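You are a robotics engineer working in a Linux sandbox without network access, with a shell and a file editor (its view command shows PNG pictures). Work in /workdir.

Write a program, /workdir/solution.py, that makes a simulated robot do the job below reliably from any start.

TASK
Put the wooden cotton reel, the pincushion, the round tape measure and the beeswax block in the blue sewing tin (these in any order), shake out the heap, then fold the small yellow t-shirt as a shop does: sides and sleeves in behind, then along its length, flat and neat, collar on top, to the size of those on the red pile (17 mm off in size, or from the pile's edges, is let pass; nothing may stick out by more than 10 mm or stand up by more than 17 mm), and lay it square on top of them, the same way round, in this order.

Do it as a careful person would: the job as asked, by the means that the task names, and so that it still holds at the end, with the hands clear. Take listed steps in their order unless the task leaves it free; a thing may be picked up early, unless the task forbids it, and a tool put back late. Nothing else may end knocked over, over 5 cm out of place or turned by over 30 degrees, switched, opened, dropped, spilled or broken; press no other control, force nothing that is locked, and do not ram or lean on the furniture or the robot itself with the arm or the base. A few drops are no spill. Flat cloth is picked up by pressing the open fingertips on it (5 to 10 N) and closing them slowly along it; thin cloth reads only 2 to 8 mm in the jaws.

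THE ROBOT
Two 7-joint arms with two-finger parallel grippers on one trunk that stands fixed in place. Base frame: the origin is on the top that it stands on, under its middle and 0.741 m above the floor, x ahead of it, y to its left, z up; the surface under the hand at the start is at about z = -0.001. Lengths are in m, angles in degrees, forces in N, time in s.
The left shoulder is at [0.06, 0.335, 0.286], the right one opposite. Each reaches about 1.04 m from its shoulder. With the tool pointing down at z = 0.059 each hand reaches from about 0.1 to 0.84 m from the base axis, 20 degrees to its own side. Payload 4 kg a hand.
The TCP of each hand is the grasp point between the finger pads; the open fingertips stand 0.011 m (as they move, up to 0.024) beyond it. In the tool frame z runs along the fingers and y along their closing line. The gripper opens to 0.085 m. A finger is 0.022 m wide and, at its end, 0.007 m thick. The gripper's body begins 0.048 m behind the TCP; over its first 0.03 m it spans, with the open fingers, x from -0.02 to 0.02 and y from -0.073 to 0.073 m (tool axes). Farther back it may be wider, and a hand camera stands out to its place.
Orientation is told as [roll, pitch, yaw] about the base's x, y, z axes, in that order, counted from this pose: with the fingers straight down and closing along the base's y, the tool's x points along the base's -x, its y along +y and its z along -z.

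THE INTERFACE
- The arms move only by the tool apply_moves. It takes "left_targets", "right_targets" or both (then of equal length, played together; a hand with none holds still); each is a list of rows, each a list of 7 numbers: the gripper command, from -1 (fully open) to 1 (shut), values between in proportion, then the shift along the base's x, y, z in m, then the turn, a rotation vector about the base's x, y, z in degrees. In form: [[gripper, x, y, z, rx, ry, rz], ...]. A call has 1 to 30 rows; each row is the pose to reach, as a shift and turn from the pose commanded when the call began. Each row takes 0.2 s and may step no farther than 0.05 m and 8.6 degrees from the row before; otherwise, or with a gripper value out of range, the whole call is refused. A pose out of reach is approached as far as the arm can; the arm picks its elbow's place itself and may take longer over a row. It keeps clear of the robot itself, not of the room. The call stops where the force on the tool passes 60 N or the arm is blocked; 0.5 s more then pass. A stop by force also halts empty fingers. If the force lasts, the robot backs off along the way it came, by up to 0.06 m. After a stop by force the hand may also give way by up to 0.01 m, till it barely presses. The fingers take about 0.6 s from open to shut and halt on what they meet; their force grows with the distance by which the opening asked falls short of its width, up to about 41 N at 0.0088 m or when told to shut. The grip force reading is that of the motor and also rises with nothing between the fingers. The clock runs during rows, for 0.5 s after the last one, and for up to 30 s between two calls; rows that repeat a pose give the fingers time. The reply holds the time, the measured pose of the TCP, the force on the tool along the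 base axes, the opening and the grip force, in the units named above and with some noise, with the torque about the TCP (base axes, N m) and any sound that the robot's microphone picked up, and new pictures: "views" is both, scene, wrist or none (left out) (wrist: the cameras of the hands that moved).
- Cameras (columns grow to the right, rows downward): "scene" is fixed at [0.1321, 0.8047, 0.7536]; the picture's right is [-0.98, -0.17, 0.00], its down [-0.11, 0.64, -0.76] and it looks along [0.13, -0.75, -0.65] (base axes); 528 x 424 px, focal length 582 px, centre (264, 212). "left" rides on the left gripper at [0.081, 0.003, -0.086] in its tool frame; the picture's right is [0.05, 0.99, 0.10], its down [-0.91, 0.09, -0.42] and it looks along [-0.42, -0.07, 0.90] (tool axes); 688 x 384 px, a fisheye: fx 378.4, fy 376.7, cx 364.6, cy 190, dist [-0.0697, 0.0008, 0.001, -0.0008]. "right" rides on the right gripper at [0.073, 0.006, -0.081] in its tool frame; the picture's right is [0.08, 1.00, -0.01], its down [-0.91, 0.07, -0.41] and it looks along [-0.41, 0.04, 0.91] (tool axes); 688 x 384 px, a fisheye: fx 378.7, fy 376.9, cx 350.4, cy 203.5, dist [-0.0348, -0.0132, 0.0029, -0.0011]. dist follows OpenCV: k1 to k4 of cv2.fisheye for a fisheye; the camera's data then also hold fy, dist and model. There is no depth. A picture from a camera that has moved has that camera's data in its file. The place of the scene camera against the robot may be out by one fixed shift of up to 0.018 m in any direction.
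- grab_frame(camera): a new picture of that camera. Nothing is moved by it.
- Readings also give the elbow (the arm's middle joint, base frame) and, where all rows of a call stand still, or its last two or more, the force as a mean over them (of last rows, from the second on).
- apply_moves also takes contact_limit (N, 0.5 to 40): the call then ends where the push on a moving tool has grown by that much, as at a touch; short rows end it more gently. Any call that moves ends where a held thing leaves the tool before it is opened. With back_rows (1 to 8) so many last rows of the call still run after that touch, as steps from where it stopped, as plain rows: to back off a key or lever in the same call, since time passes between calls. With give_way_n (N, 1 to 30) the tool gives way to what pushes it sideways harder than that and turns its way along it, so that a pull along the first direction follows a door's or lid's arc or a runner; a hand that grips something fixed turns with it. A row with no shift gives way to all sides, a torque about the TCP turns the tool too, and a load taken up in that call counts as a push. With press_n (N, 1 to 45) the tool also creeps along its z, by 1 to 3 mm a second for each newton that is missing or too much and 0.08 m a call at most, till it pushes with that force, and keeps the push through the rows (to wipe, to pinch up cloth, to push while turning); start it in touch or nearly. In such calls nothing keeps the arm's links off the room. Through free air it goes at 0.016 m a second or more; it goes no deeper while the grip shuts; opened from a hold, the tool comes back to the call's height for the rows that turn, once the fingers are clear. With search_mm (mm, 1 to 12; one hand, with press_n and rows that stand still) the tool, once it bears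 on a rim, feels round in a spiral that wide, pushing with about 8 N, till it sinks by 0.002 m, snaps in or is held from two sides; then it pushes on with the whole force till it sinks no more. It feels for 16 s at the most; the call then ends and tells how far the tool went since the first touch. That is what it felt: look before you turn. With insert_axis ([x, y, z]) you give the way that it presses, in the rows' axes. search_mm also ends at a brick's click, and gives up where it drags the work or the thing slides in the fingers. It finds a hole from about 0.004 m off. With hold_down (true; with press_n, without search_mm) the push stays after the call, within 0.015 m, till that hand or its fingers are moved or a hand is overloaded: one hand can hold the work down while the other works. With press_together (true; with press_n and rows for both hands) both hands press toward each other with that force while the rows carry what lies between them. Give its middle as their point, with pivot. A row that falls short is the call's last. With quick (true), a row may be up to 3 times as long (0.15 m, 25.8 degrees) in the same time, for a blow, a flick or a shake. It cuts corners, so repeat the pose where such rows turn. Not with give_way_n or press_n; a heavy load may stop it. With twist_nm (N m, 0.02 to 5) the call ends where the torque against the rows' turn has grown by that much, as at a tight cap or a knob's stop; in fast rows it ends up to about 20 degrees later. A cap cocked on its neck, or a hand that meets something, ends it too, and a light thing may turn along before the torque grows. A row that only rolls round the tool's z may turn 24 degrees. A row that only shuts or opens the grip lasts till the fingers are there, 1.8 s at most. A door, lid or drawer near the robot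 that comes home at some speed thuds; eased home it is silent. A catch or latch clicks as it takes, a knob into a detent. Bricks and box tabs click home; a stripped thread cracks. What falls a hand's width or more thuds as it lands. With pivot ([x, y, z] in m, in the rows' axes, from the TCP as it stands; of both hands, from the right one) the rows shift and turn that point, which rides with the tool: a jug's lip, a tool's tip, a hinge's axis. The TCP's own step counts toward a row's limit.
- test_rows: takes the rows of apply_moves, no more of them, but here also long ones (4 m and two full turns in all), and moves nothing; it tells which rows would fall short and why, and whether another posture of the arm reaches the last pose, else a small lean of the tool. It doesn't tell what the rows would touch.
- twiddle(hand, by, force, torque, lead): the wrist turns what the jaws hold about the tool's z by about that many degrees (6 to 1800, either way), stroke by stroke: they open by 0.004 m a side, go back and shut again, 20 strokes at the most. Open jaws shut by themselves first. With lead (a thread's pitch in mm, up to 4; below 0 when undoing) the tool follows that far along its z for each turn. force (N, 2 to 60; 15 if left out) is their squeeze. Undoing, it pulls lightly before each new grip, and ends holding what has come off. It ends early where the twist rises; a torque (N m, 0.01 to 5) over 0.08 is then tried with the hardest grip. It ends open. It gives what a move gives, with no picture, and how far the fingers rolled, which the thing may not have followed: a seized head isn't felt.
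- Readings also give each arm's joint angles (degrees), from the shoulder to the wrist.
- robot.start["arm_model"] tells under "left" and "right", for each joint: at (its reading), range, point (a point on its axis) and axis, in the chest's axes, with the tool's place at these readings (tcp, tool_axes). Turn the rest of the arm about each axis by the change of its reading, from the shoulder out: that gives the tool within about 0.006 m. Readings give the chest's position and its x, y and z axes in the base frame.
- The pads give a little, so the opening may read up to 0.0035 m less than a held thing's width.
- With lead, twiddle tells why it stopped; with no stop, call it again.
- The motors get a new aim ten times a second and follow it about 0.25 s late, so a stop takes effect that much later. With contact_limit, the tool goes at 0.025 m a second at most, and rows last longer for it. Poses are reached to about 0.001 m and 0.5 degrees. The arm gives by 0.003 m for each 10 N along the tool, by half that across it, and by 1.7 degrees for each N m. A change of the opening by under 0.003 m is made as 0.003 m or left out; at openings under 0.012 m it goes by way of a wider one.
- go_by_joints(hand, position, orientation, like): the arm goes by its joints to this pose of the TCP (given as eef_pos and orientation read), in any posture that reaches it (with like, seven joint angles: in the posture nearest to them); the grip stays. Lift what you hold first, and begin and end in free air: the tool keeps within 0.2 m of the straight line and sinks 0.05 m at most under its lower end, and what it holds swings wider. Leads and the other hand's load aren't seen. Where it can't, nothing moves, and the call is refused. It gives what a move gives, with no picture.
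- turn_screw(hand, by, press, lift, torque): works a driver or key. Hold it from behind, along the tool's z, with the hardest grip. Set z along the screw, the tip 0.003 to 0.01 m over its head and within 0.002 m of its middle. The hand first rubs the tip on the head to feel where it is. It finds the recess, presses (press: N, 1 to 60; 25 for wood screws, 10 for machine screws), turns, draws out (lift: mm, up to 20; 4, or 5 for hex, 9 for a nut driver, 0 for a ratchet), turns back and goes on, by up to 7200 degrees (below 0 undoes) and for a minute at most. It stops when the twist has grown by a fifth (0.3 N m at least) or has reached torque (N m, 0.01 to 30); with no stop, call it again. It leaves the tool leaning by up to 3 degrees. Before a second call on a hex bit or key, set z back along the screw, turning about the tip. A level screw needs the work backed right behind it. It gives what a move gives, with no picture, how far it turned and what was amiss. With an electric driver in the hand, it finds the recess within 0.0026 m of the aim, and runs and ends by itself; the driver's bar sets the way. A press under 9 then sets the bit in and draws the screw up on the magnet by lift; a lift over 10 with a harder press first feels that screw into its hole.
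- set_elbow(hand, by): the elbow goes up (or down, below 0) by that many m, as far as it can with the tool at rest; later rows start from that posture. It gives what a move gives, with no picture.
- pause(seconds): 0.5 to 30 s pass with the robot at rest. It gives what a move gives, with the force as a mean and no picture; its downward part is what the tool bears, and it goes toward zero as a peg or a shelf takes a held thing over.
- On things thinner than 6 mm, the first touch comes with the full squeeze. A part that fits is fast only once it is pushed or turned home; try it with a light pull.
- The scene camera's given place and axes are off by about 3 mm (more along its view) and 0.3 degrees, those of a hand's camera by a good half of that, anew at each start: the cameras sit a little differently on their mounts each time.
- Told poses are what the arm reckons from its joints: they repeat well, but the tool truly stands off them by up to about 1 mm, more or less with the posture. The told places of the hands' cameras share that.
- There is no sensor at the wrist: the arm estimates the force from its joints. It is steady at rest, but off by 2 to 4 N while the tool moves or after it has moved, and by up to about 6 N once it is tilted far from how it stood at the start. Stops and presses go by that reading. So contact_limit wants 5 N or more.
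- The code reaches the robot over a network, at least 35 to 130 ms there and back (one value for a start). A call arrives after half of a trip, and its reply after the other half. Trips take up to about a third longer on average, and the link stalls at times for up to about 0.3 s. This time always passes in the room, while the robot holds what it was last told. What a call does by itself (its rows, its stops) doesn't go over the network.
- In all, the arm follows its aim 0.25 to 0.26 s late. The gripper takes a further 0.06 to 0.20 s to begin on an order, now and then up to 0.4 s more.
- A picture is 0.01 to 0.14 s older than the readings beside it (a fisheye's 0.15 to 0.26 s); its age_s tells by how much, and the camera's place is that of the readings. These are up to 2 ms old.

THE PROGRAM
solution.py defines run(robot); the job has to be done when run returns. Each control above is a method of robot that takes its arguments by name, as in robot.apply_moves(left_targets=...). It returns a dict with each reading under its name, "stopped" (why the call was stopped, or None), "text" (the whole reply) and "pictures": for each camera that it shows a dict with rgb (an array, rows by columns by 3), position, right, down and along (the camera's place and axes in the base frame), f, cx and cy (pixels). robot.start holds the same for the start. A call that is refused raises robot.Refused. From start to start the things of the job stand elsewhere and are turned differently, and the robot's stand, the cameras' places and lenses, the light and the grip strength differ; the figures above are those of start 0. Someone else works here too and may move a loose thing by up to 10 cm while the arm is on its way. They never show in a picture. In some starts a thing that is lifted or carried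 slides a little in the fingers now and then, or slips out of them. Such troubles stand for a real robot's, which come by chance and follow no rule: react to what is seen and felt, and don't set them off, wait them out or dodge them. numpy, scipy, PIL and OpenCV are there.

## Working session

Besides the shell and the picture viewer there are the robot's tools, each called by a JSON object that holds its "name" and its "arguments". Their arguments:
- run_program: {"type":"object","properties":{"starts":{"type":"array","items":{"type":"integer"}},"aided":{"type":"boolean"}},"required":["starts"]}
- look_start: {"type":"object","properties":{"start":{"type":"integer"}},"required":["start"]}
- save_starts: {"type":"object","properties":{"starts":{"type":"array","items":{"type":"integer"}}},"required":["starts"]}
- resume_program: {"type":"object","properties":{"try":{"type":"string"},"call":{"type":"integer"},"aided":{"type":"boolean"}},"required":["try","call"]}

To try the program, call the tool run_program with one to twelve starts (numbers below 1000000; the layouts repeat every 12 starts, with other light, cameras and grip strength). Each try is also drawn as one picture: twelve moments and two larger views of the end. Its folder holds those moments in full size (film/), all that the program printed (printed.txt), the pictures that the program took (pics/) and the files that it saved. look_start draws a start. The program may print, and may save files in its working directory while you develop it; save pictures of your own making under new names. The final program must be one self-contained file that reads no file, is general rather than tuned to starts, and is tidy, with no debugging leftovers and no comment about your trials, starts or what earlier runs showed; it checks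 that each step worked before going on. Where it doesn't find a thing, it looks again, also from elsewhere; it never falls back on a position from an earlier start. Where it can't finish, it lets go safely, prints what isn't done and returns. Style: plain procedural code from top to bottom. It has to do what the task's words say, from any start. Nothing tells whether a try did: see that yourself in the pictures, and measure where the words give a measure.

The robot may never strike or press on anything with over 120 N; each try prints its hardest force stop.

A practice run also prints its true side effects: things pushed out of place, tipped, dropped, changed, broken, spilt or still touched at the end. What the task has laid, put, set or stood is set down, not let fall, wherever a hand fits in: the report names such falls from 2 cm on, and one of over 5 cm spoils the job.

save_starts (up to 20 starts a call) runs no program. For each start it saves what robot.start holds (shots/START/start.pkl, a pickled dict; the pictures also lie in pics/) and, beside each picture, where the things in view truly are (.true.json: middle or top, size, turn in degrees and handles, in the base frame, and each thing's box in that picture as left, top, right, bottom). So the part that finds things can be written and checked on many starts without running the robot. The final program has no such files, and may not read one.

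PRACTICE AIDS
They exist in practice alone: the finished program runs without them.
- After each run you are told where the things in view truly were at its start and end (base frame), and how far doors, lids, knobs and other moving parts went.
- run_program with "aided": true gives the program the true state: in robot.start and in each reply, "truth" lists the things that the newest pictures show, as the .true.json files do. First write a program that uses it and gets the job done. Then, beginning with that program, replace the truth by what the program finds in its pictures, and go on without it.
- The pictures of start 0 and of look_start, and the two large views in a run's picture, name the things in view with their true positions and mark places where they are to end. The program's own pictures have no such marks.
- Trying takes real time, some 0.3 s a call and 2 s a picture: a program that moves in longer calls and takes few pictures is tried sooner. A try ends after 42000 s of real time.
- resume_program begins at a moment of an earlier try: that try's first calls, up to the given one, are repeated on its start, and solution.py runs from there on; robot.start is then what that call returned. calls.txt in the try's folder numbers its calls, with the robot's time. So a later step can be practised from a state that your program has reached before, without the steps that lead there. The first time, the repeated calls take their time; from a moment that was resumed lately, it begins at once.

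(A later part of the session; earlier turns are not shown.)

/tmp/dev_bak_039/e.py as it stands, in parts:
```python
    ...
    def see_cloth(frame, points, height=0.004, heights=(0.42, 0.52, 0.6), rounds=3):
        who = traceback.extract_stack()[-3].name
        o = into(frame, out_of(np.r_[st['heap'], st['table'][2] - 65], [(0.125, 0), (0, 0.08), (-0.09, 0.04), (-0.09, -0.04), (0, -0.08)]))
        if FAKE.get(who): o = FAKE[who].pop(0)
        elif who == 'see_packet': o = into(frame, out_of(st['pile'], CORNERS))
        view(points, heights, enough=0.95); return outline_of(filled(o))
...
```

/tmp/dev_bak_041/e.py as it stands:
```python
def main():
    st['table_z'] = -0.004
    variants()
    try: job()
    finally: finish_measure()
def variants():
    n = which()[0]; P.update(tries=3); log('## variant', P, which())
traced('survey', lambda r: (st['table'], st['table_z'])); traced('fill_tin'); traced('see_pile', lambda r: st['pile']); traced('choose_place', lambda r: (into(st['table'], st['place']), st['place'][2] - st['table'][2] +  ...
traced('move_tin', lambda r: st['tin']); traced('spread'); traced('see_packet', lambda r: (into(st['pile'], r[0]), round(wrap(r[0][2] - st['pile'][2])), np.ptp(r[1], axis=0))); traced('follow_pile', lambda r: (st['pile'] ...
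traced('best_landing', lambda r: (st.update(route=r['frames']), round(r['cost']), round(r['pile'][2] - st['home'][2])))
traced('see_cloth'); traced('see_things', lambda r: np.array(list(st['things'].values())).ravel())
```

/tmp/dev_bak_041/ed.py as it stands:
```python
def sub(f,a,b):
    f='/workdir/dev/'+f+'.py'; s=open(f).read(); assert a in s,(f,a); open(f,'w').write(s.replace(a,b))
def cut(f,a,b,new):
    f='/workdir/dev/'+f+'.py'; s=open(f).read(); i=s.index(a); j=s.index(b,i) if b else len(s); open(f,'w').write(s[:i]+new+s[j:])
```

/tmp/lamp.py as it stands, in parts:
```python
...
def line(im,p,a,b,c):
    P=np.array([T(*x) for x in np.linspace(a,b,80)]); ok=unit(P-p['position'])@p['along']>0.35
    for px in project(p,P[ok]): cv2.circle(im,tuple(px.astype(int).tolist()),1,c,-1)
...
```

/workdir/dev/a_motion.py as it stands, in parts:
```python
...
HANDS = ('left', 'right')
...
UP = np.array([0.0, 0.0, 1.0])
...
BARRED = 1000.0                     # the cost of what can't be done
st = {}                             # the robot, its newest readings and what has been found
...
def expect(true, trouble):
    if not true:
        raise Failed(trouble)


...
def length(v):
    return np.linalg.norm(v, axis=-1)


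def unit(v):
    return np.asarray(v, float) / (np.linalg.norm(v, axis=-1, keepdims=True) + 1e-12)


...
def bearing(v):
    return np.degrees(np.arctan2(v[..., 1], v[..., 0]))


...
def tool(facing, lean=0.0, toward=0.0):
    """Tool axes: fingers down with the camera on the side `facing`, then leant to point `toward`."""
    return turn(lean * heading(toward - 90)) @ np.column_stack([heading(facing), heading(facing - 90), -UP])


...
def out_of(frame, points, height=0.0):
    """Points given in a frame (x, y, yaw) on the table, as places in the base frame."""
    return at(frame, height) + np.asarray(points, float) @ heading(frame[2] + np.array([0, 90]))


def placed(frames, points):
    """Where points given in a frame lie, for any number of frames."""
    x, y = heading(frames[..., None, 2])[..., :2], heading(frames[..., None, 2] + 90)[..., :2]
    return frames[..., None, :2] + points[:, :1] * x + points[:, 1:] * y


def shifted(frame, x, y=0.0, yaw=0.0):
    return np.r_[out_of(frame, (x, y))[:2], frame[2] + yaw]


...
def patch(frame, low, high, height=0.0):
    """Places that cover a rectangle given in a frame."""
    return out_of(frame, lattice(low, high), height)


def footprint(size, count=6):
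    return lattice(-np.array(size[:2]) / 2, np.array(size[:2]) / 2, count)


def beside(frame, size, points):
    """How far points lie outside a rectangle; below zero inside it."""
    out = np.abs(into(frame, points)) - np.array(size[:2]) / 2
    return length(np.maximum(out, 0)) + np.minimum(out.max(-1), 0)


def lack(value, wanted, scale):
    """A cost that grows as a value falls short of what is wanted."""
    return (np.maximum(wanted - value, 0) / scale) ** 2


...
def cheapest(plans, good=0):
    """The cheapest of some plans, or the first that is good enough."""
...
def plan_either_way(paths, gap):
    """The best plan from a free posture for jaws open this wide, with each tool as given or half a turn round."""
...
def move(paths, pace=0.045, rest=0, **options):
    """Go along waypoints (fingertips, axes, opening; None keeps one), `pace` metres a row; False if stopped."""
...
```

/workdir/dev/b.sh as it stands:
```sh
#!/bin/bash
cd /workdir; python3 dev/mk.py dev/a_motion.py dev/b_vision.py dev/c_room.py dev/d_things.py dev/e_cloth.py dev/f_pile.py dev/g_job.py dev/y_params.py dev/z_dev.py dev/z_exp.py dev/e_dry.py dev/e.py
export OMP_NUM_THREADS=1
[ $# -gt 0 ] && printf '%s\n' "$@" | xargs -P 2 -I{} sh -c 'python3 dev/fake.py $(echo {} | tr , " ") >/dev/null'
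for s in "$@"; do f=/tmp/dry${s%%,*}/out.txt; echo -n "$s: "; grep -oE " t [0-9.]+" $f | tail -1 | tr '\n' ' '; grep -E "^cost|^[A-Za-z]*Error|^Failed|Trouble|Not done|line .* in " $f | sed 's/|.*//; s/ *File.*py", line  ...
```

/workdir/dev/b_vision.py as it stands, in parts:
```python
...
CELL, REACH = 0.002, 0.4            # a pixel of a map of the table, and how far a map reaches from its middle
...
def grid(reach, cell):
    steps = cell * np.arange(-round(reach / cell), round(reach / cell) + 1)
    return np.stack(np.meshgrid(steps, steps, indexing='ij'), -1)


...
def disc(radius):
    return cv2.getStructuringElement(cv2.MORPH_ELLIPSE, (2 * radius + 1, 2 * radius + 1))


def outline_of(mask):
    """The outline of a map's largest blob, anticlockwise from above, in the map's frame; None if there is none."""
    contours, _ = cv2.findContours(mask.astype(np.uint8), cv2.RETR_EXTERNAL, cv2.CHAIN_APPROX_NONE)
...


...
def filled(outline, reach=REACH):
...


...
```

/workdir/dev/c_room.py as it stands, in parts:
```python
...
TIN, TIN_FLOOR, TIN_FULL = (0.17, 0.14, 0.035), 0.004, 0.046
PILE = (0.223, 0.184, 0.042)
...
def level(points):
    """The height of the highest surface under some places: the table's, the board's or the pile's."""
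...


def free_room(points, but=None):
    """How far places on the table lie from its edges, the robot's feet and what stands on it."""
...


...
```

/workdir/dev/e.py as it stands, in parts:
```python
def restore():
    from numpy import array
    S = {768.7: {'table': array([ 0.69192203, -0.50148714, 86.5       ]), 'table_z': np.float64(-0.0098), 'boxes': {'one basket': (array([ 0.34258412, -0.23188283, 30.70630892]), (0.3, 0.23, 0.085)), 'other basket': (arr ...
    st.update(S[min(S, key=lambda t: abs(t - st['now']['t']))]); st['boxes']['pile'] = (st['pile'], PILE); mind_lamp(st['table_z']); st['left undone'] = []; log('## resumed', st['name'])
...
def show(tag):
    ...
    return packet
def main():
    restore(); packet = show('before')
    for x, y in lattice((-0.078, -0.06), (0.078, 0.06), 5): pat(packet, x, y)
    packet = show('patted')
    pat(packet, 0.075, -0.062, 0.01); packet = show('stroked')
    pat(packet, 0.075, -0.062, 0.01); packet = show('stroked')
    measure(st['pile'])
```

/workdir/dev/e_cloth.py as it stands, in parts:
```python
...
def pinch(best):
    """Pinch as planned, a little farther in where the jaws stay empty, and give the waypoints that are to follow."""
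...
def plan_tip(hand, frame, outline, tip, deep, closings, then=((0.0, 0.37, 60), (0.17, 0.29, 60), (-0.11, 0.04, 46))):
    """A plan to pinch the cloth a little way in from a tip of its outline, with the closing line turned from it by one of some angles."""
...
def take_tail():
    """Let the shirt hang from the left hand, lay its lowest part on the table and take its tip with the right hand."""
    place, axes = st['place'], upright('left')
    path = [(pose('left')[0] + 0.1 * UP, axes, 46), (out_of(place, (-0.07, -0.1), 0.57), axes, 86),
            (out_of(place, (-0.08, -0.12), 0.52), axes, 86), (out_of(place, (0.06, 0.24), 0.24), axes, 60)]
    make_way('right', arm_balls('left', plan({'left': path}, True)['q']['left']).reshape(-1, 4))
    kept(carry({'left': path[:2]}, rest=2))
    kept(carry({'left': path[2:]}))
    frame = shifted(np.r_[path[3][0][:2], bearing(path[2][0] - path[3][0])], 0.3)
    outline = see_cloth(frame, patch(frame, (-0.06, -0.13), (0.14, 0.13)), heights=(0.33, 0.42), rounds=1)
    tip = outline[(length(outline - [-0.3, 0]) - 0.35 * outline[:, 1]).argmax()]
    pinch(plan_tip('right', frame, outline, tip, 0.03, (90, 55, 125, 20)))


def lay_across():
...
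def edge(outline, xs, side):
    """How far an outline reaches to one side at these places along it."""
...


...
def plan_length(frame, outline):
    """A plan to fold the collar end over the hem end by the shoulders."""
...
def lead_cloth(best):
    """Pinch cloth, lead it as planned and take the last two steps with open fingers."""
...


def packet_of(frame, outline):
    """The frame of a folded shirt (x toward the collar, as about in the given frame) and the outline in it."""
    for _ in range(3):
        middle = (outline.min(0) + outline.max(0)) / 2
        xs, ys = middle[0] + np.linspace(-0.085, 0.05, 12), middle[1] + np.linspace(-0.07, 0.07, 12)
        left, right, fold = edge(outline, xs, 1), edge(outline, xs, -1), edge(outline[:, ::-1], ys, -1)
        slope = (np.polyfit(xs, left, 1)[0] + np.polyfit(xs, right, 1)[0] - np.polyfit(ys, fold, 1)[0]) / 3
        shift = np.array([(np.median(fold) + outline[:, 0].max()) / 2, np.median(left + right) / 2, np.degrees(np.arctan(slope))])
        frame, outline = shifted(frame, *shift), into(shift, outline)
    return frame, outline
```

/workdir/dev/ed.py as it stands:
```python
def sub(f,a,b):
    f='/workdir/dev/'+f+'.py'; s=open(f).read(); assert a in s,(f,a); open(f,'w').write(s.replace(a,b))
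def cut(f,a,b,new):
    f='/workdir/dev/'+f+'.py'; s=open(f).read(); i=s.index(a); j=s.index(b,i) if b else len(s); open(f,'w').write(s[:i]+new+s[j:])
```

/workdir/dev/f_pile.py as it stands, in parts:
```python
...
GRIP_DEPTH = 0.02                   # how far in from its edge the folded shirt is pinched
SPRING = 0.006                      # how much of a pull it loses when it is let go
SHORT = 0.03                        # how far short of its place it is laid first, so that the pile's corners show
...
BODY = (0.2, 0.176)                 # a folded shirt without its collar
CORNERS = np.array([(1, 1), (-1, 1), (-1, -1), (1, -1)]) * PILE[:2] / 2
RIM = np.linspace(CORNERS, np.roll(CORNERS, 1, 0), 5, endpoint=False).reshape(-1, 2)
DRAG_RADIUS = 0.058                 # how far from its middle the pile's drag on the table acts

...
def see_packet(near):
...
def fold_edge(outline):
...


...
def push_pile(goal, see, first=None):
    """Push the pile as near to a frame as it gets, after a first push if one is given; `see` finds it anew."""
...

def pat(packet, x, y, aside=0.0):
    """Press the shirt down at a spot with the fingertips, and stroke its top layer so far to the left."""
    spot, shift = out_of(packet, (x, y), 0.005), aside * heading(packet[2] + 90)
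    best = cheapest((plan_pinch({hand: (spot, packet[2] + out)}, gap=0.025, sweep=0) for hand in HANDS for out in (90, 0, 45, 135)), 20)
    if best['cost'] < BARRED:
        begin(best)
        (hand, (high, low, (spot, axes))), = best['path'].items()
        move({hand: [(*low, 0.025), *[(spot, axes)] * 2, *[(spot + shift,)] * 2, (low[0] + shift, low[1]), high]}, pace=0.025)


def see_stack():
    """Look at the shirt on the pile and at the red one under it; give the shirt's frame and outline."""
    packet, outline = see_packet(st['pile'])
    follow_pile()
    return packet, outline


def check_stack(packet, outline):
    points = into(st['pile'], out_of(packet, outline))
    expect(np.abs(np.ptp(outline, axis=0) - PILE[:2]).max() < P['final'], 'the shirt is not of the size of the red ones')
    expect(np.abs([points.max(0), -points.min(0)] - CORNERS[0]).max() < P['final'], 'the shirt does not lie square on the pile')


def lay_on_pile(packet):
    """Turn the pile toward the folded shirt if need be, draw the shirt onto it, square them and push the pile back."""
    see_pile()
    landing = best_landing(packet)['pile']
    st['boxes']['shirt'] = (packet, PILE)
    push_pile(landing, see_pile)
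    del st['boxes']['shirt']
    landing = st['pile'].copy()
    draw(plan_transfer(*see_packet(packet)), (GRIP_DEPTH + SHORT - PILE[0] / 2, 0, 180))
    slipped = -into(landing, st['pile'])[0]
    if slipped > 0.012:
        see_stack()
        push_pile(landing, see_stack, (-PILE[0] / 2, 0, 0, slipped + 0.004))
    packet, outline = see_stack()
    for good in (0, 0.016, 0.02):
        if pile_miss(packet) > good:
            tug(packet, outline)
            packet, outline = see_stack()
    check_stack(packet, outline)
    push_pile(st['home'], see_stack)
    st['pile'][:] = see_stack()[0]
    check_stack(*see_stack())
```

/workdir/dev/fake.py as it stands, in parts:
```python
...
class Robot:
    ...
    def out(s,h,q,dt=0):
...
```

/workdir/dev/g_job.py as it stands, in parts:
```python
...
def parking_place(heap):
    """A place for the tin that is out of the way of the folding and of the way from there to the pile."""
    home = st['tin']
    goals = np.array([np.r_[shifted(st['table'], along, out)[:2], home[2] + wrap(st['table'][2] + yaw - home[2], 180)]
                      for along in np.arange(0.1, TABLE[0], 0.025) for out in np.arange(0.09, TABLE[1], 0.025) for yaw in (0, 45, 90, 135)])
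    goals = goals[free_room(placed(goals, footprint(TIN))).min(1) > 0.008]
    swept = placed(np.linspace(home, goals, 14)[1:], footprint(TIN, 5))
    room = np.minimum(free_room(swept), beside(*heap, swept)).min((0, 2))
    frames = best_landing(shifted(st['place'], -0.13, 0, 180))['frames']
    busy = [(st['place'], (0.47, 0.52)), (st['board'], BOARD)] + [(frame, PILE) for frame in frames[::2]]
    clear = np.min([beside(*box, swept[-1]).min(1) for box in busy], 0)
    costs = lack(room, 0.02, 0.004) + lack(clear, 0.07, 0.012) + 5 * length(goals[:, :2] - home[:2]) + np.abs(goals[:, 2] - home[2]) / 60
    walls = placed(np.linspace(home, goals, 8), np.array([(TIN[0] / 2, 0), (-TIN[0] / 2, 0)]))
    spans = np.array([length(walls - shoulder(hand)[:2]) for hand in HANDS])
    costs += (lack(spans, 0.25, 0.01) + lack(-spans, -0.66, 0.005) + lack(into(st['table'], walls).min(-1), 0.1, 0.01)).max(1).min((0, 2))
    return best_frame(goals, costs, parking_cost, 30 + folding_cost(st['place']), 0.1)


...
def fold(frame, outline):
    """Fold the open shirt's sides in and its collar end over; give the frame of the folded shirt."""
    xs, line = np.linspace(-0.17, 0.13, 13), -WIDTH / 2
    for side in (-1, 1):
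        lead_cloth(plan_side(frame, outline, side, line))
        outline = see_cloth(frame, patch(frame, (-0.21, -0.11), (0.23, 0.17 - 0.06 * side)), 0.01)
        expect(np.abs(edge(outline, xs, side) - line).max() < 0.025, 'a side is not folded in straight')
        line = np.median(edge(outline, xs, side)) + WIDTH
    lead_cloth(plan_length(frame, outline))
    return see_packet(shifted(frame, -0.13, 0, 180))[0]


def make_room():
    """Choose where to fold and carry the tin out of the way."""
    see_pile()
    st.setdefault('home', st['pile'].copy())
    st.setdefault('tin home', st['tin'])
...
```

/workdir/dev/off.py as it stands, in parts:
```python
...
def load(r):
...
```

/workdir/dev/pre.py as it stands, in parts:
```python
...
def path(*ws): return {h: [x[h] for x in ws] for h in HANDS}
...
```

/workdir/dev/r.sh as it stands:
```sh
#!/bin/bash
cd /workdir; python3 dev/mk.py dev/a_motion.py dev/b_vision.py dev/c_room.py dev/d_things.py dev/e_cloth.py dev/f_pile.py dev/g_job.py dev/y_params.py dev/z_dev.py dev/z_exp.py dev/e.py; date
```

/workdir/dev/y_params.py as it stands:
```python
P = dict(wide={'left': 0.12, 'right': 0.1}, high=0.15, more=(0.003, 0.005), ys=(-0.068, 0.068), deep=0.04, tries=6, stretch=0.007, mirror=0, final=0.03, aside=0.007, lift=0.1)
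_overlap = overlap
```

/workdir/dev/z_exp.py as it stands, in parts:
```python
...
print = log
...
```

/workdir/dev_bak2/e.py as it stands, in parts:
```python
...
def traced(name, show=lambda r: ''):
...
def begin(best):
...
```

View /workdir/pics/a.png

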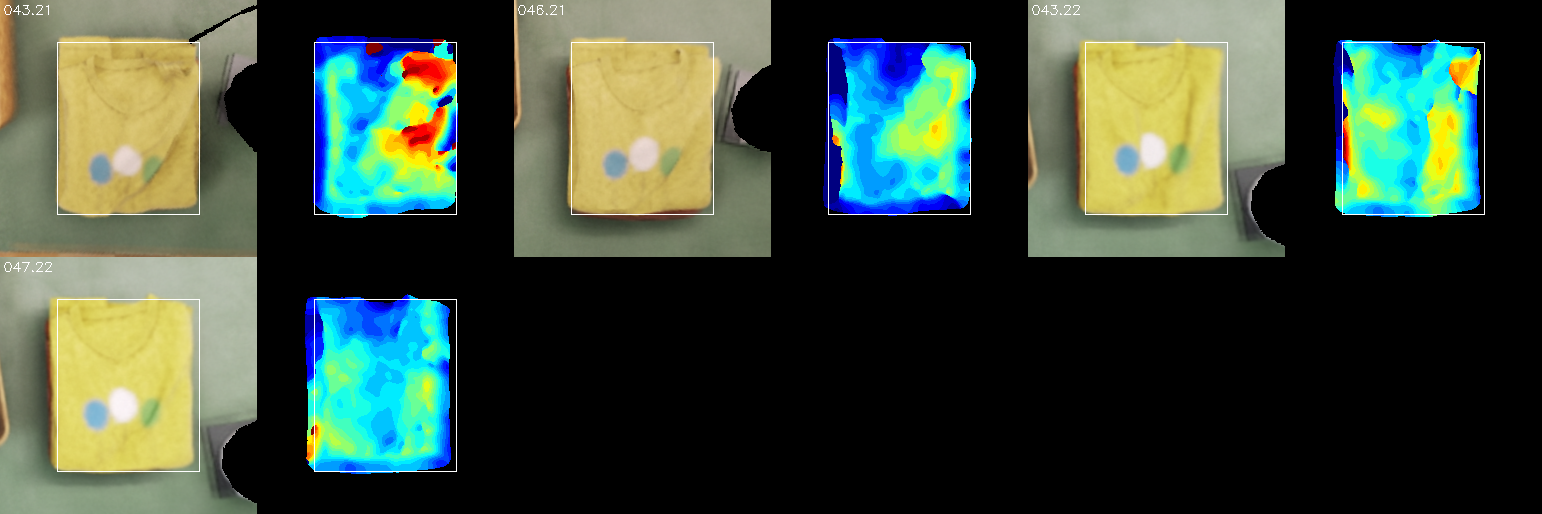

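```bash
cd /workdir; python3 - <<'E'
exec(open('dev/ed.py').read())
sub('f_pile',"*[(spot, axes)] * 2, *[(spot + shift,)] * 2","*[(spot - P.get('deeper', 0) * UP, axes)] * P.get('hold', 2), *[(spot - P.get('deeper', 0) * UP + shift,)] * 2")
s=open('/workdir/dev/e.py').read()
i=s.index('def main')
s=s[:i]+'''def main():
    restore(); packet = show('before')
    for x in (0.078, 0.04, 0, -0.04): pat(packet, x, -0.055)
    packet = show('patted')
    P.update(hold=15, deeper=0.002)
    for x in (0.078, 0.04, 0, -0.04): pat(packet, x, -0.055)
    packet = show('held')
    P.update(hold=2, deeper=-0.002)
    pat(packet, 0.065, -0.072, 0.02); packet = show('stroked')
    P.update(hold=2, deeper=0.002)
    pat(packet, 0.065, -0.072, 0.02); packet = show('stroked')
    pat(packet, 0.065, 0.072, -0.02); packet = show('stroked')
traced('see_cloth')
'''
open('/workdir/dev/e.py','w').write(s)
E
dev/r.sh
```

```text
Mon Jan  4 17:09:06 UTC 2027
```

{"name": "resume_program", "arguments": {"try": "043_start21", "call": 257, "aided": true}}

```text
start 21: the program ran to its end; ended at 772 s after 48 calls; force stops 0; side effects: none; picture: runs/049_start21/film.png
truly, at the start (base frame, m): wooden cotton reel middle [0.418, 0.3, 0.024], turned 77.0 degrees; blue sewing tin inside top [0.415, 0.177, 0.007], turned 111.0 degrees; pincushion middle [0.396, 0.352, 0.023], turned 87.0 degrees; round tape measure middle [0.289, 0.313, 0.012], turned -104.0 degrees; beeswax block middle [0.313, 0.256, 0.013], turned -174.0 degrees; small yellow t-shirt middle [0.102, 0.154, 0.024], its own corners (two of the hem, then the upper outer ends) [[0.108, 0.073, -0.006], [0.098, 0.146, -0.006], [0.204, 0.205, -0.007], [0.026, 0.096, -0.007]], the middle of its top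 edge [0.124, 0.24, -0.002], 21% lying open; blue sewing tin middle [0.415, 0.177, 0.021], turned 111.0 degrees; mending board middle [0.386, 0.233, -0.002], turned -65.0 degrees; dark willow basket middle [0.348, -0.216, 0.03], turned -11.0 degrees
truly, at the end (base frame, m): wooden cotton reel middle [0.441, 0.221, 0.028], turned 77.0 degrees; blue sewing tin inside top [0.417, 0.178, 0.007], turned 111.0 degrees; pincushion middle [0.375, 0.196, 0.027], turned 95.0 degrees; round tape measure middle [0.399, 0.14, 0.016], turned -109.0 degrees; beeswax block middle [0.462, 0.162, 0.017], turned -159.0 degrees; small yellow t-shirt middle [-0.008, 0.498, 0.046], its own corners (two of the hem, then the upper outer ends) [[0.1, 0.539, 0.051], [0.085, 0.515, 0.058], [0.006, 0.445, 0.042], [0.024, 0.453, 0.052]], the middle of its top edge [0.079, 0.522, 0.051], 25% lying open; blue sewing tin middle [0.417, 0.178, 0.021], turned 111.0 degrees; mending board middle [0.386, 0.233, -0.002], turned -65.0 degrees; dark willow basket middle [0.348, -0.216, 0.03], turned -11.0 degrees; folded red t-shirt middle [-0.009, 0.503, 0.023], turned -77.0 degrees
```

```bash
cd /workdir; for d in runs/049*; do echo $d; grep "## .*size\|Error\|Failed\|!!" $d/out.txt | sed 's/np.float64//g'; done; python3 dev/sc.py 0.14 1.8 c6 049.21
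```

```text
runs/049_start21
## before size [216 174] out [6 2 4 2] top 51 right [-84 -86 -88 -88 -89 -87 -87] left [92 92 88 88 87 87 85]
## patted size [216 176] out [6 2 4 2] top 37 right [-84 -86 -88 -90 -91 -91 -85] left [92 90 88 88 87 85 83]
## held size [214 176] out [6 2 5 2] top 37 right [-86 -90 -92 -92 -93 -95 -89] left [90 88 86 84 83 83 81]
## stroked size [213 173] out [7 3 5 3] top 36 right [-86 -88 -90 -90 -89 -85 -81] left [90 88 86 86 85 83 83]
## stroked size [213 173] out [6 4 6 4] top 37 right [-86 -90 -90 -90 -87 -79 -73] left [90 88 86 86 83 83 81]
## stroked size [212 172] out [7 2 7 2] top 37 right [-87 -89 -90 -90 -87 -80 -72] left [91 89 86 84 81 78 76]
```

View /workdir/pics/a.png

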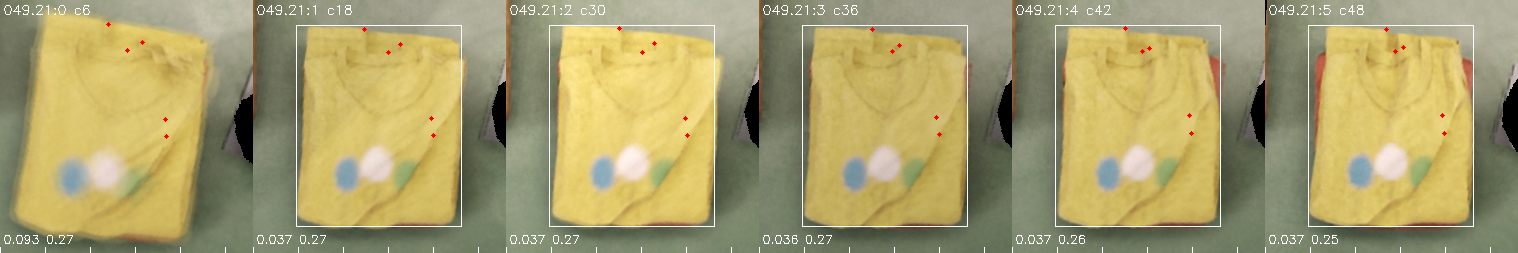

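```bash
cd /workdir; python3 dev/sc.py 0.15 2.0 c5 :7 043.{12,13,17,21,23,14,15,18,20,43}; for r in 12 13 17 21 23 14 15 18 20 43; do n=$(grep -n "## see_packet" runs/043_start$r/out.txt | head -1 | cut -d: -f1); echo "$r: $(head -$n runs/043_start$r/out.txt | grep apply | tail -5 | head -3 | sed 's/q \[[^]]*\]//g; s/F \[[^,]*,[^,]*,/F/g; s/apply.*+[0-9.]* //; s/  */ /g' | tr '\n' ' ' | cut -c1-420)"; done
```

```text
12: [152] | l [0.552 0.3 0.01 ] lean 8 gap 0.0496 F 2.2] | r [0.573 0.166 0.008] lean 0 gap 0.0503 F -1.1]  [153] | l [0.53 0.294 0.002] lean 8 gap 0.0081 F 6.2] | r [0.554 0.162 0.001] lean 1 gap 0.0059 F 8.0]  [154] | l [0.195 0.218 0.019] lean 27 gap 0.0037 F 4.0] | r [0.238 0.074 0.011] lean 9 gap 0.0052 F 3.7]  
13: [153] | l [0.593 0.317 0.006] lean 8 gap 0.0502 F 0.0] | r [0.594 0.184 0.006] lean 8 gap 0.0502 F 1.5]  [154] | l [ 0.572 0.312 -0.002] lean 8 gap 0.0023 F 7.3] | r [ 0.572 0.183 -0.003] lean 8 gap 0.0034 F 7.8]  [155] | l [0.215 0.273 0.01 ] lean 26 gap 0.0023 F 1.3] | r [0.25 0.13 0.01] lean 4 gap 0.0034 F 2.7]  
17: [160] | l [0.643 0.123 0.011] lean 8 gap 0.05 F 3.7] | r [ 0.591 -0.004 0.01 ] lean 0 gap 0.0505 F 0.3]  [161] | l [0.622 0.127 0.004] lean 8 gap 0.0041 F 7.0] | r [0.571 0.003 0.003] lean 1 gap 0.0081 F 6.7]  [162] | l [0.284 0.233 0.016] lean 16 gap 0.0041 F 1.6] | r [0.255 0.084 0.017] lean 9 gap 0.0041 F 2.5]  
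21: [175] | l [0.538 0.311 0.005] lean 8 gap 0.0502 F 2.3] | r [0.575 0.18 0.005] lean 8 gap 0.0502 F 2.0]  [176] | l [ 0.518 0.301 -0.004] lean 8 gap 0.0042 F 6.2] | r [ 0.553 0.175 -0.003] lean 8 gap 0.0034 F 7.0]  [177] | l [0.193 0.208 0.014] lean 27 gap 0.0042 F 4.9] | r [0.243 0.066 0.008] lean 10 gap 0.0034 F 4.4]  
23: [167] | l [0.448 0.146 0.01 ] lean 8 gap 0.0504 F 1.6] | r [0.532 0.038 0.008] lean 0 gap 0.05 F -0.8]  [168] | l [0.429 0.13 0.002] lean 9 gap 0.008 F 6.4] | r [0.514 0.027 0.002] lean 1 gap 0.0036 F 7.3]  [169] | l [ 0.16 -0.041 0.018] lean 25 gap 0.0048 F 4.3] | r [ 0.236 -0.173 0.015] lean 16 gap 0.0032 F 2.7]  
14: [149] | l [0.6 0.248 0.006] lean 0 gap 0.05 F 0.5] | r [0.6 0.113 0.006] lean 8 gap 0.0503 F 2.0]  [150] | l [ 0.579 0.248 -0.001] lean 0 gap 0.0077 F 8.1] | r [0.578 0.115 0. ] lean 8 gap 0.0032 F 5.4]  [151] | l [0.244 0.256 0.011] lean 25 gap 0.0036 F 1.6] | r [0.245 0.105 0.013] lean 9 gap 0.0032 F 3.5]  
15: [157] | l [0.604 0.233 0.003] lean 8 gap 0.0501 F 0.3] | r [0.619 0.099 0.002] lean 8 gap 0.0504 F 2.4]  [158] | l [ 0.583 0.229 -0.006] lean 8 gap 0.0072 F 6.6] | r [ 0.596 0.099 -0.005] lean 8 gap 0.0033 F 6.5]  [159] | l [0.245 0.204 0.009] lean 18 gap 0.0036 F 4.8] | r [0.26 0.055 0.008] lean 10 gap 0.0033 F 3.1]  
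18: [151] | l [0.605 0.192 0.007] lean 8 gap 0.05 F 2.5] | r [0.623 0.056 0.005] lean 0 gap 0.0495 F 1.1]  [152] | l [ 0.585 0.187 -0.001] lean 8 gap 0.0047 F 8.0] | r [ 0.602 0.054 -0.001] lean 0 gap 0.0025 F 7.3]  [153] | l [0.247 0.154 0.011] lean 16 gap 0.0045 F 4.5] | r [0.265 0.004 0.011] lean 2 gap 0.0025 F 1.5]  
20: [158] | l [0.628 0.018 0.007] lean 8 gap 0.0505 F 1.2] | r [ 0.602 -0.117 0.005] lean 0 gap 0.0495 F 0.2]  [159] | l [ 0.606 0.018 -0. ] lean 8 gap 0.0023 F 7.1] | r [ 0.58 -0.113 -0.001] lean 1 gap 0.0023 F 6.5]  [160] | l [0.266 0.074 0.012] lean 9 gap 0.0023 F 1.6] | r [ 0.252 -0.078 0.012] lean 1 gap 0.0023 F 3.2]  
43: [173] | l [0.418 0.227 0.009] lean 8 gap 0.0496 F -1.0] | r [0.514 0.132 0.007] lean 0 gap 0.0504 F 2.9]  [174] | l [0.403 0.209 0.001] lean 8 gap 0.0045 F 8.4] | r [ 0.497 0.117 -0. ] lean 1 gap 0.0036 F 7.6]  [175] | l [ 0.153 -0.006 0.016] lean 25 gap 0.0039 F 2.9] | r [ 0.25 -0.12 0.013] lean 6 gap 0.0036 F 3.2]  
```

View /workdir/pics/a.png

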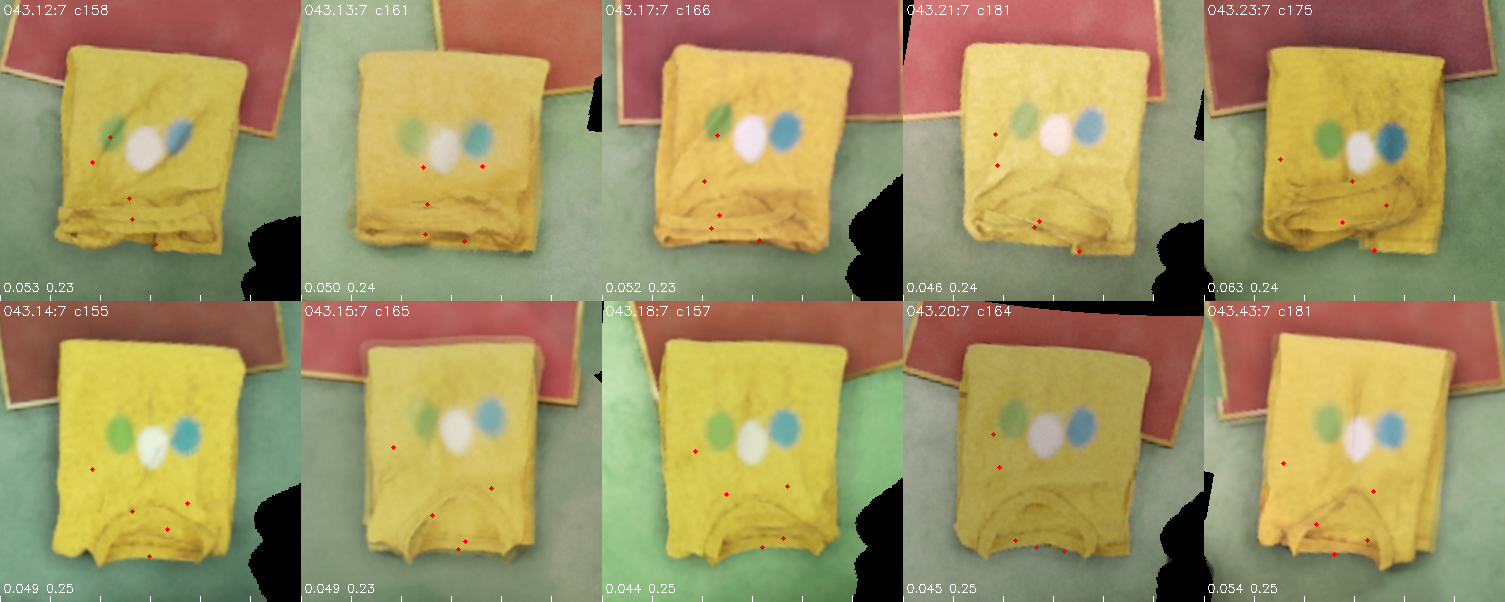

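```bash
cd /workdir; python3 dev/sc.py 0.3 0.9 c7 043.16 042.4:0,1,2,3,4,5,6; grep "overlap\|Trouble\|^cost" runs/043_start16/out.txt | tr '\n' ';' | cut -c1-400; python3 - <<'E'
exec(open('/workdir/dev/off.py').read())
sh=load('043.18'); last=None
for p in sh:
    for t in p['truth'] or []:
        if 'dark willow' in t['name'] and (t['centre'],t['yaw'])!=last: last=(t['centre'],t['yaw']); print(p['call'],last)
print([p['call'] for p in sh if any('dark willow' in t['name'] for t in p['truth'] or [])]); print(st['boxes'])
E
grep "^## " runs/043_start18/out.txt | grep -v "overlap\|see_things" | cut -c1-60 | tr '\n' ';' | cut -c1-1200
```

```text
## overlap 0.74;Trouble with folding the shirt onto the pile: the shirt is still tangled;## overlap 0.67;Trouble with folding the shirt onto the pile: the shirt is still tangled;
39 ([0.297, -0.299, 0.032], -14.0)
83 ([0.297, -0.314, 0.032], -18.0)
[39, 56, 65, 67, 69, 71, 83, 84, 94, 105, 107, 119, 121, 145, 157, 159, 161, 167, 169, 175, 177, 183, 185, 187, 194, 196, 201, 207, 208, 214, 219, 225, 230, 236, 247, 259, 261, 263, 265, 267]
{'one basket': (array([  0.297,  -0.299, 165.424]), (0.3, 0.23, 0.085)), 'other basket': (array([  0.431,   0.727, 122.966]), (0.3, 0.23, 0.085)), 'pile': (array([  0.173,   0.525, 364.785]), (0.223, 0.184, 0.042))}
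## variant {'wide': {'left': 0.12, 'right': 0.1}, 'high': 0.;## survey call 13 (array([ 0.697, -0.459, 88.   ]), np.float;## fill_tin call 65 ;## see_pile call 69 [0.167 0.513 7.532];## choose_place call 69 (array([0.55, 0.31]), np.float64(10.;## see_cloth call 71 ;## best_landing call 71 (None, 52, -31);## move_tin call 83 [ 0.615 -0.281 88.164];## see_cloth call 84 ;## see_cloth call 94 ;## see_cloth call 107 ;## see_cloth call 121 ;## spread call 121 ;## see_cloth call 133 ;## see_cloth call 147 ;## see_cloth call 157 ;## see_packet call 157 (array([ 0.07 , -0.442]), 180, array(;## see_pile call 161 [0.169 0.513 8.206];## best_landing call 161 (None, 50, -31);## next_push call 161 [  0.112  -0.06  200.      0.072];## push call 165 (array([-0.042,  0.022]), -19);## see_pile call 169 [  0.115   0.519 351.496];## next_push call 169 [  0.075   0.092 -90.      0.018];## push call 173 (array([-0.062,  0.004]), 340);## see_pile call 177 [  0.108   0.51  348.36 ];## next_push call 177 [-0.112  0.    20.     0.072];## push call 181 (array([ 0.005, -0.018]), 331);## see_pile call 185 [  0.171   0.497 339.702];## see_cloth call 187 ;## see_packet call 187 (array([ 0.259, -0.346]), -152, ar
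```

View /workdir/pics/a.png

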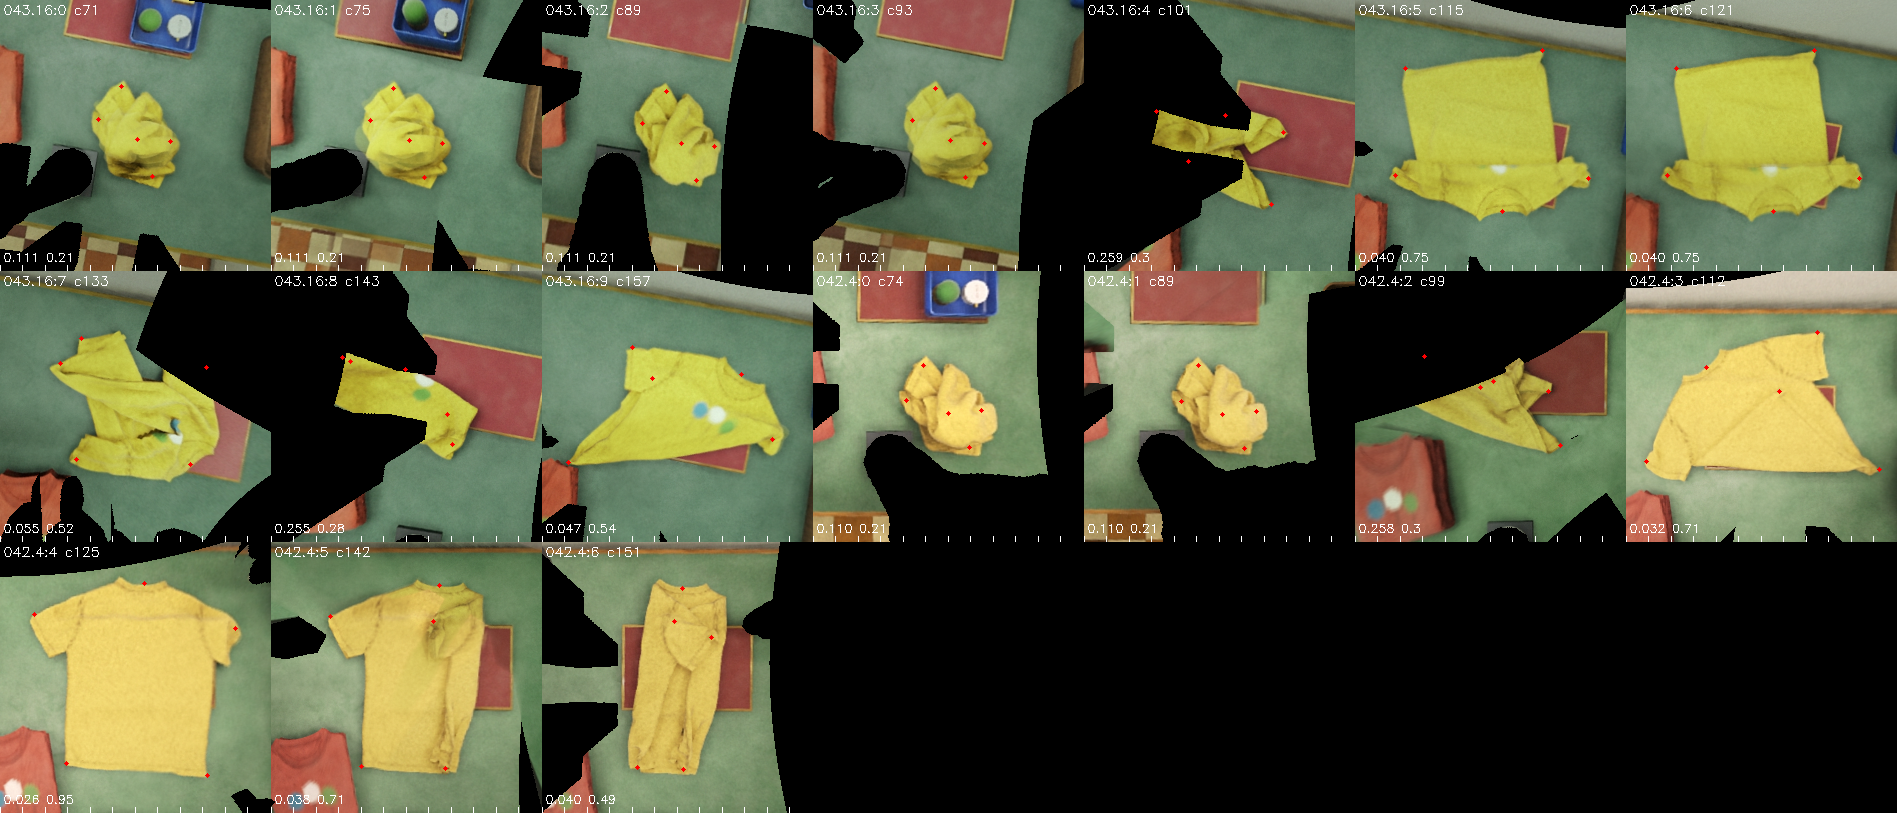

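```bash
cd /workdir; awk '/^\[7[2-9]\]|^\[8[0-3]\]/' runs/043_start18/out.txt | cut -c1-170 | grep -v snap; python3 - <<'E'
exec(open('/workdir/dev/off.py').read())
sh=load('043.18'); home=st['tin home']; goal=np.array([0.615,-0.281,88.164]); print(home)
print(free_room(placed(np.linspace(home,goal,14),footprint(TIN,9))).min(1))
for e in (1,-1):
    w=np.linspace(shifted(home,e*0.086),shifted(goal,e*0.086),14); print(e,w[0],free_room(placed(w,footprint(TIN,9)-[e*0.086,0])).min(1))
E
```

```text
[72] go_by 10s t 195.0 +20.2 cpu 10.6 | r [0.551 0.075 0.161] lean 0 gap 0.0568 F [-1.8, -1.8, 0.2] q [39, 51, -2, 50, 2, 80, 83]
[74] go_by 1s t 196.4 +1.4 cpu 0.6 | r [0.551 0.071 0.162] lean 0 gap 0.0573 F [-0.6, -2.8, 0.4] q [38, 51, -2, 50, 2, 79, 84]
[75] apply 1s t 197.4 +1.0 | r [0.551 0.071 0.077] lean 0 gap 0.0245 F [-0.2, -2.0, 0.6] q [39, 55, -1, 57, 1, 68, 85]
[76] apply 2s t 200.3 +2.9 | r [0.551 0.071 0.015] lean 0 gap 0.0245 F [-1.6, -0.1, 0.9] q [38, 59, -2, 61, 2, 60, 84]
[77] apply 1s t 201.3 +1.0 | r [0.55  0.071 0.016] lean 0 gap 0.0027 F [-1.9, -0.4, 1.4] q [38, 59, -2, 61, 2, 60, 84]
[78] apply 5s t 205.3 +4.0 | r [ 0.617 -0.195  0.034] lean 0 gap 0.0032 F [-1.4, 0.7, -0.4] q [5, 52, -17, 76, 16, 55, 153]
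[79] apply 2s t 207.0 +1.7 | r [ 0.616 -0.196  0.006] lean 0 gap 0.0027 F [-2.0, -1.0, -1.1] q [5, 54, -16, 78, 17, 51, 153]
[80] apply 1s t 208.2 +1.2 | r [ 0.616 -0.195  0.006] lean 0 gap 0.024 F [-2.0, -1.1, 0.3] q [5, 54, -16, 78, 17, 51, 153]
[81] apply 1s t 209.5 +1.3 | r [ 0.616 -0.195  0.145] lean 0 gap 0.024 F [-0.6, -0.6, 0.7] q [4, 43, -18, 70, 13, 68, 156]
[82] go_by 1s t 211.6 +2.1 | r [ 0.539 -0.165  0.318] lean 17 gap 0.024 F [-0.8, 0.3, 0.2] q [29, 30, 0, 63, 16, 91, 144]
[ 0.479  0.027 33.587]
[0.125 0.114 0.097 0.078 0.069 0.06  0.046 0.029 0.01  0.013 0.035 0.03  0.024 0.018]
1 [ 0.55   0.075 33.587] [0.125 0.114 0.092 0.072 0.061 0.051 0.037 0.02  0.001 0.011 0.034 0.031 0.025 0.018]
-1 [ 0.407 -0.02  33.587] [0.125 0.112 0.1   0.085 0.077 0.069 0.056 0.039 0.019 0.014 0.033 0.028 0.023 0.018]
```

```bash
cd /workdir; python3 - <<'E'
exec(open('dev/ed.py').read())
cut('a_motion','def footprint(','def beside(','''def footprint(size, count=8):
    """So many places along each side of a rectangle."""
    corners = np.array([(1, 1), (-1, 1), (-1, -1), (1, -1)]) * size[:2] / 2
    return np.linspace(corners, np.roll(corners, 1, 0), count, endpoint=False).reshape(-1, 2)


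''')
cut('f_pile','CORNERS = ','DRAG_RADIUS','CORNERS, RIM = footprint(PILE, 1), footprint(PILE, 5)\n')
cut('g_job','    swept = placed(np.linspace(home, goals, 14)','    frames = best_landing','''    steps = np.linspace(home, goals, 18)
    walls = placed(steps, np.array([(TIN[0] / 2, 0), (-TIN[0] / 2, 0)]))
    astray = np.linspace(walls[0], walls[-1], len(walls)) - walls
    swept = (placed(steps, footprint(TIN))[:, :, None] + astray[:, :, :, None])[1:]
    room = np.minimum(free_room(swept), beside(*heap, swept)).min((0, 2, 3))
''')
sub('g_job',"beside(*box, swept[-1]).min(1) for","beside(*box, swept[-1, :, 0]).min(1) for")
sub('g_job',"    walls = placed(np.linspace(home, goals, 8), np.array([(TIN[0] / 2, 0), (-TIN[0] / 2, 0)]))\n","")
sub('g_job',"costs = lack(room, 0.02, 0.004)","costs = lack(room, 0.02, 0.003)")
cut('e_cloth',"    outline = see_cloth(frame, patch(frame, (-0.06, -0.13)","    pinch(plan_tip('right', frame, outline, tip, 0.03",'''    see_cloth(frame, patch(frame, (-0.06, -0.13), (0.14, 0.13)), heights=(0.33, 0.42), rounds=1)
    cells, pieces = grid(REACH, CELL), st['cloth'] * filled(outline_of(cv2.dilate(st['cloth'], disc(20))))
    tip = cells.reshape(-1, 2)[(pieces * (length(cells - [-0.3, 0]) - 0.35 * cells[..., 1])).argmax()]
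    outline = outline_of(pieces * (length(cells - tip) < 0.09))
''')
sub('f_pile','SPRING = 0.006   ','SPRING = 0.01    ')
cut('f_pile','def pat(','def see_stack','')
sub('f_pile','''def check_stack(packet, outline):''','''def bulge(outline):
    """The point that sticks out farthest at a folded shirt's fold or sides, and the shift that would bring it in line."""
    right, left = (np.median(edge(outline, np.linspace(-0.085, 0.085, 18), side)) for side in (-1, 1))
    shifts = np.clip(outline, (fold_edge(outline), right), (1, left)) - outline
    worst = length(shifts) > length(shifts).max() - CELL
    worst &= length(outline - outline[length(shifts).argmax()]) < 0.04
    return outline[worst].mean(0), shifts[length(shifts).argmax()]


def smooth_out():
    """Pat the shirt on the pile flat and stroke in what sticks out."""
    packet, _ = see_stack()
    for spot in itertools.product(np.linspace(-0.076, 0.076, 5), (-0.056, 0, 0.056)):
        stroke(packet, spot, spot, PILE[2] + 0.005)
    for more in (0.008, 0.012, 0.016, None):
        packet, outline = see_stack()
        point, shift = bulge(outline)
        if length(shift) < 0.007 or not more:
            break
        spot = point + 0.022 * unit(shift)
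        stroke(packet, spot, spot + shift + more * unit(shift), PILE[2] + 0.006, closings=bearing(shift) + np.array([0, 45, -45, 90]))
        stroke(packet, *[spot + 0.055 * unit(shift)] * 2, PILE[2] + 0.005)
    expect(length(shift) < P['out'], 'a part of the shirt sticks out')


def check_stack(packet, outline):''')
sub('f_pile',"    push_pile(st['home'], see_stack)\n    st['pile'][:]","    push_pile(st['home'], see_stack)\n    smooth_out()\n    st['pile'][:]")
sub('e_cloth','''def packet_of(''','''def stroke(frame, start, end, height, gap=0.025, closings=(90, 0, 45, 135)):
    """Set the open fingertips down at a spot in a frame and lead them level to another, if a hand gets there."""
    stations = [(start, 0.12, 46), (start, 0.05, -35), (start, 0, -35), *[(end, 0, -35)] * 3, (end, 0.05, -35), (end, 0.12, 46)]
    paths = [[(out_of(frame, spot, height + up), tool(frame[2] + closing + 90), slack) for spot, up, slack in stations] for closing in closings]
    best = cheapest((plan_either_way({hand: path}, gap) for path in paths for hand in HANDS), 30)
    if best['cost'] < BARRED:
        begin(best)
        move({hand: [(*waypoint, gap) for waypoint in path[1:]] for hand, path in best['path'].items()}, 0.025)


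def packet_of(''')
sub('g_job','''    lead_cloth(plan_length(frame, outline))
    return see_packet(shifted(frame, -0.13, 0, 180))[0]
''','''    lead_cloth(plan_length(frame, outline))
    packet, outline = see_packet(shifted(frame, -0.13, 0, 180))
    for height in P['brush']:
        if np.ptp(outline[:, 0]) < P['short']:
            stroke(packet, (0.005, 0), (0.15, 0), height + level(out_of(packet, (0.06, 0))), 0.06, (90, 55, 125))
            packet, outline = see_packet(packet)
    return packet
''')
sub('y_params','lift=0.1','lift=0.1, out=0.03, brush=(0.022, 0.016), short=0.213')
E
grep -n "footprint" dev/[a-g]_*.py | cut -c1-160; cp dev/e_main.py dev/e.py; cat >> dev/e.py <<'E'
traced('bulge', lambda r: r); traced('smooth_out')
E
cp dev/e.py dev/e_main.py; time dev/b.sh 0 1 2 3 4 5 6 7 8 9 10 11
```

```text
dev/a_motion.py:107:def footprint(size, count=8):
dev/f_pile.py:10:CORNERS, RIM = footprint(PILE, 1), footprint(PILE, 5)
dev/g_job.py:90:    goals = goals[free_room(placed(goals, footprint(TIN))).min(1) > 0.008]
dev/g_job.py:94:    swept = (placed(steps, footprint(TIN))[:, :, None] + astray[:, :, :, None])[1:]
0:  t 113.9  run; main; job; attempt; put_shirt_away; g; spread; take_tail;KeyError: 'cloth';

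1:  t 107.6  run; main; job; attempt; put_shirt_away; g; spread; take_tail;KeyError: 'cloth';

2:  t 103.6  run; main; job; attempt; put_shirt_away; g; spread; take_tail;KeyError: 'cloth';

3:  t 118.5  run; main; job; attempt; put_shirt_away; g; spread; take_tail;KeyError: 'cloth';

4:  t 120.1  run; main; job; attempt; put_shirt_away; g; spread; take_tail;KeyError: 'cloth';

5:  t 105.6  run; main; job; attempt; put_shirt_away; g; spread; take_tail;KeyError: 'cloth';

6:  t 109.9  run; main; job; attempt; put_shirt_away; g; spread; take_tail;KeyError: 'cloth';

7:  t 145.7  run; main; job; attempt; put_shirt_away; g; spread; take_tail;KeyError: 'cloth';

8:  t 108.0  run; main; job; attempt; put_shirt_away; g; spread; take_tail;KeyError: 'cloth';

9:  t 115.9  run; main; job; attempt; put_shirt_away; g; spread; take_tail;KeyError: 'cloth';

10:  t 102.6  run; main; job; attempt; put_shirt_away; g; spread; take_tail;KeyError: 'cloth';

11:  t 141.7  run; main; job; attempt; put_shirt_away; g; spread; take_tail;KeyError: 'cloth';

real	2m15.617s
user	3m59.081s
sys	0m9.730s
```

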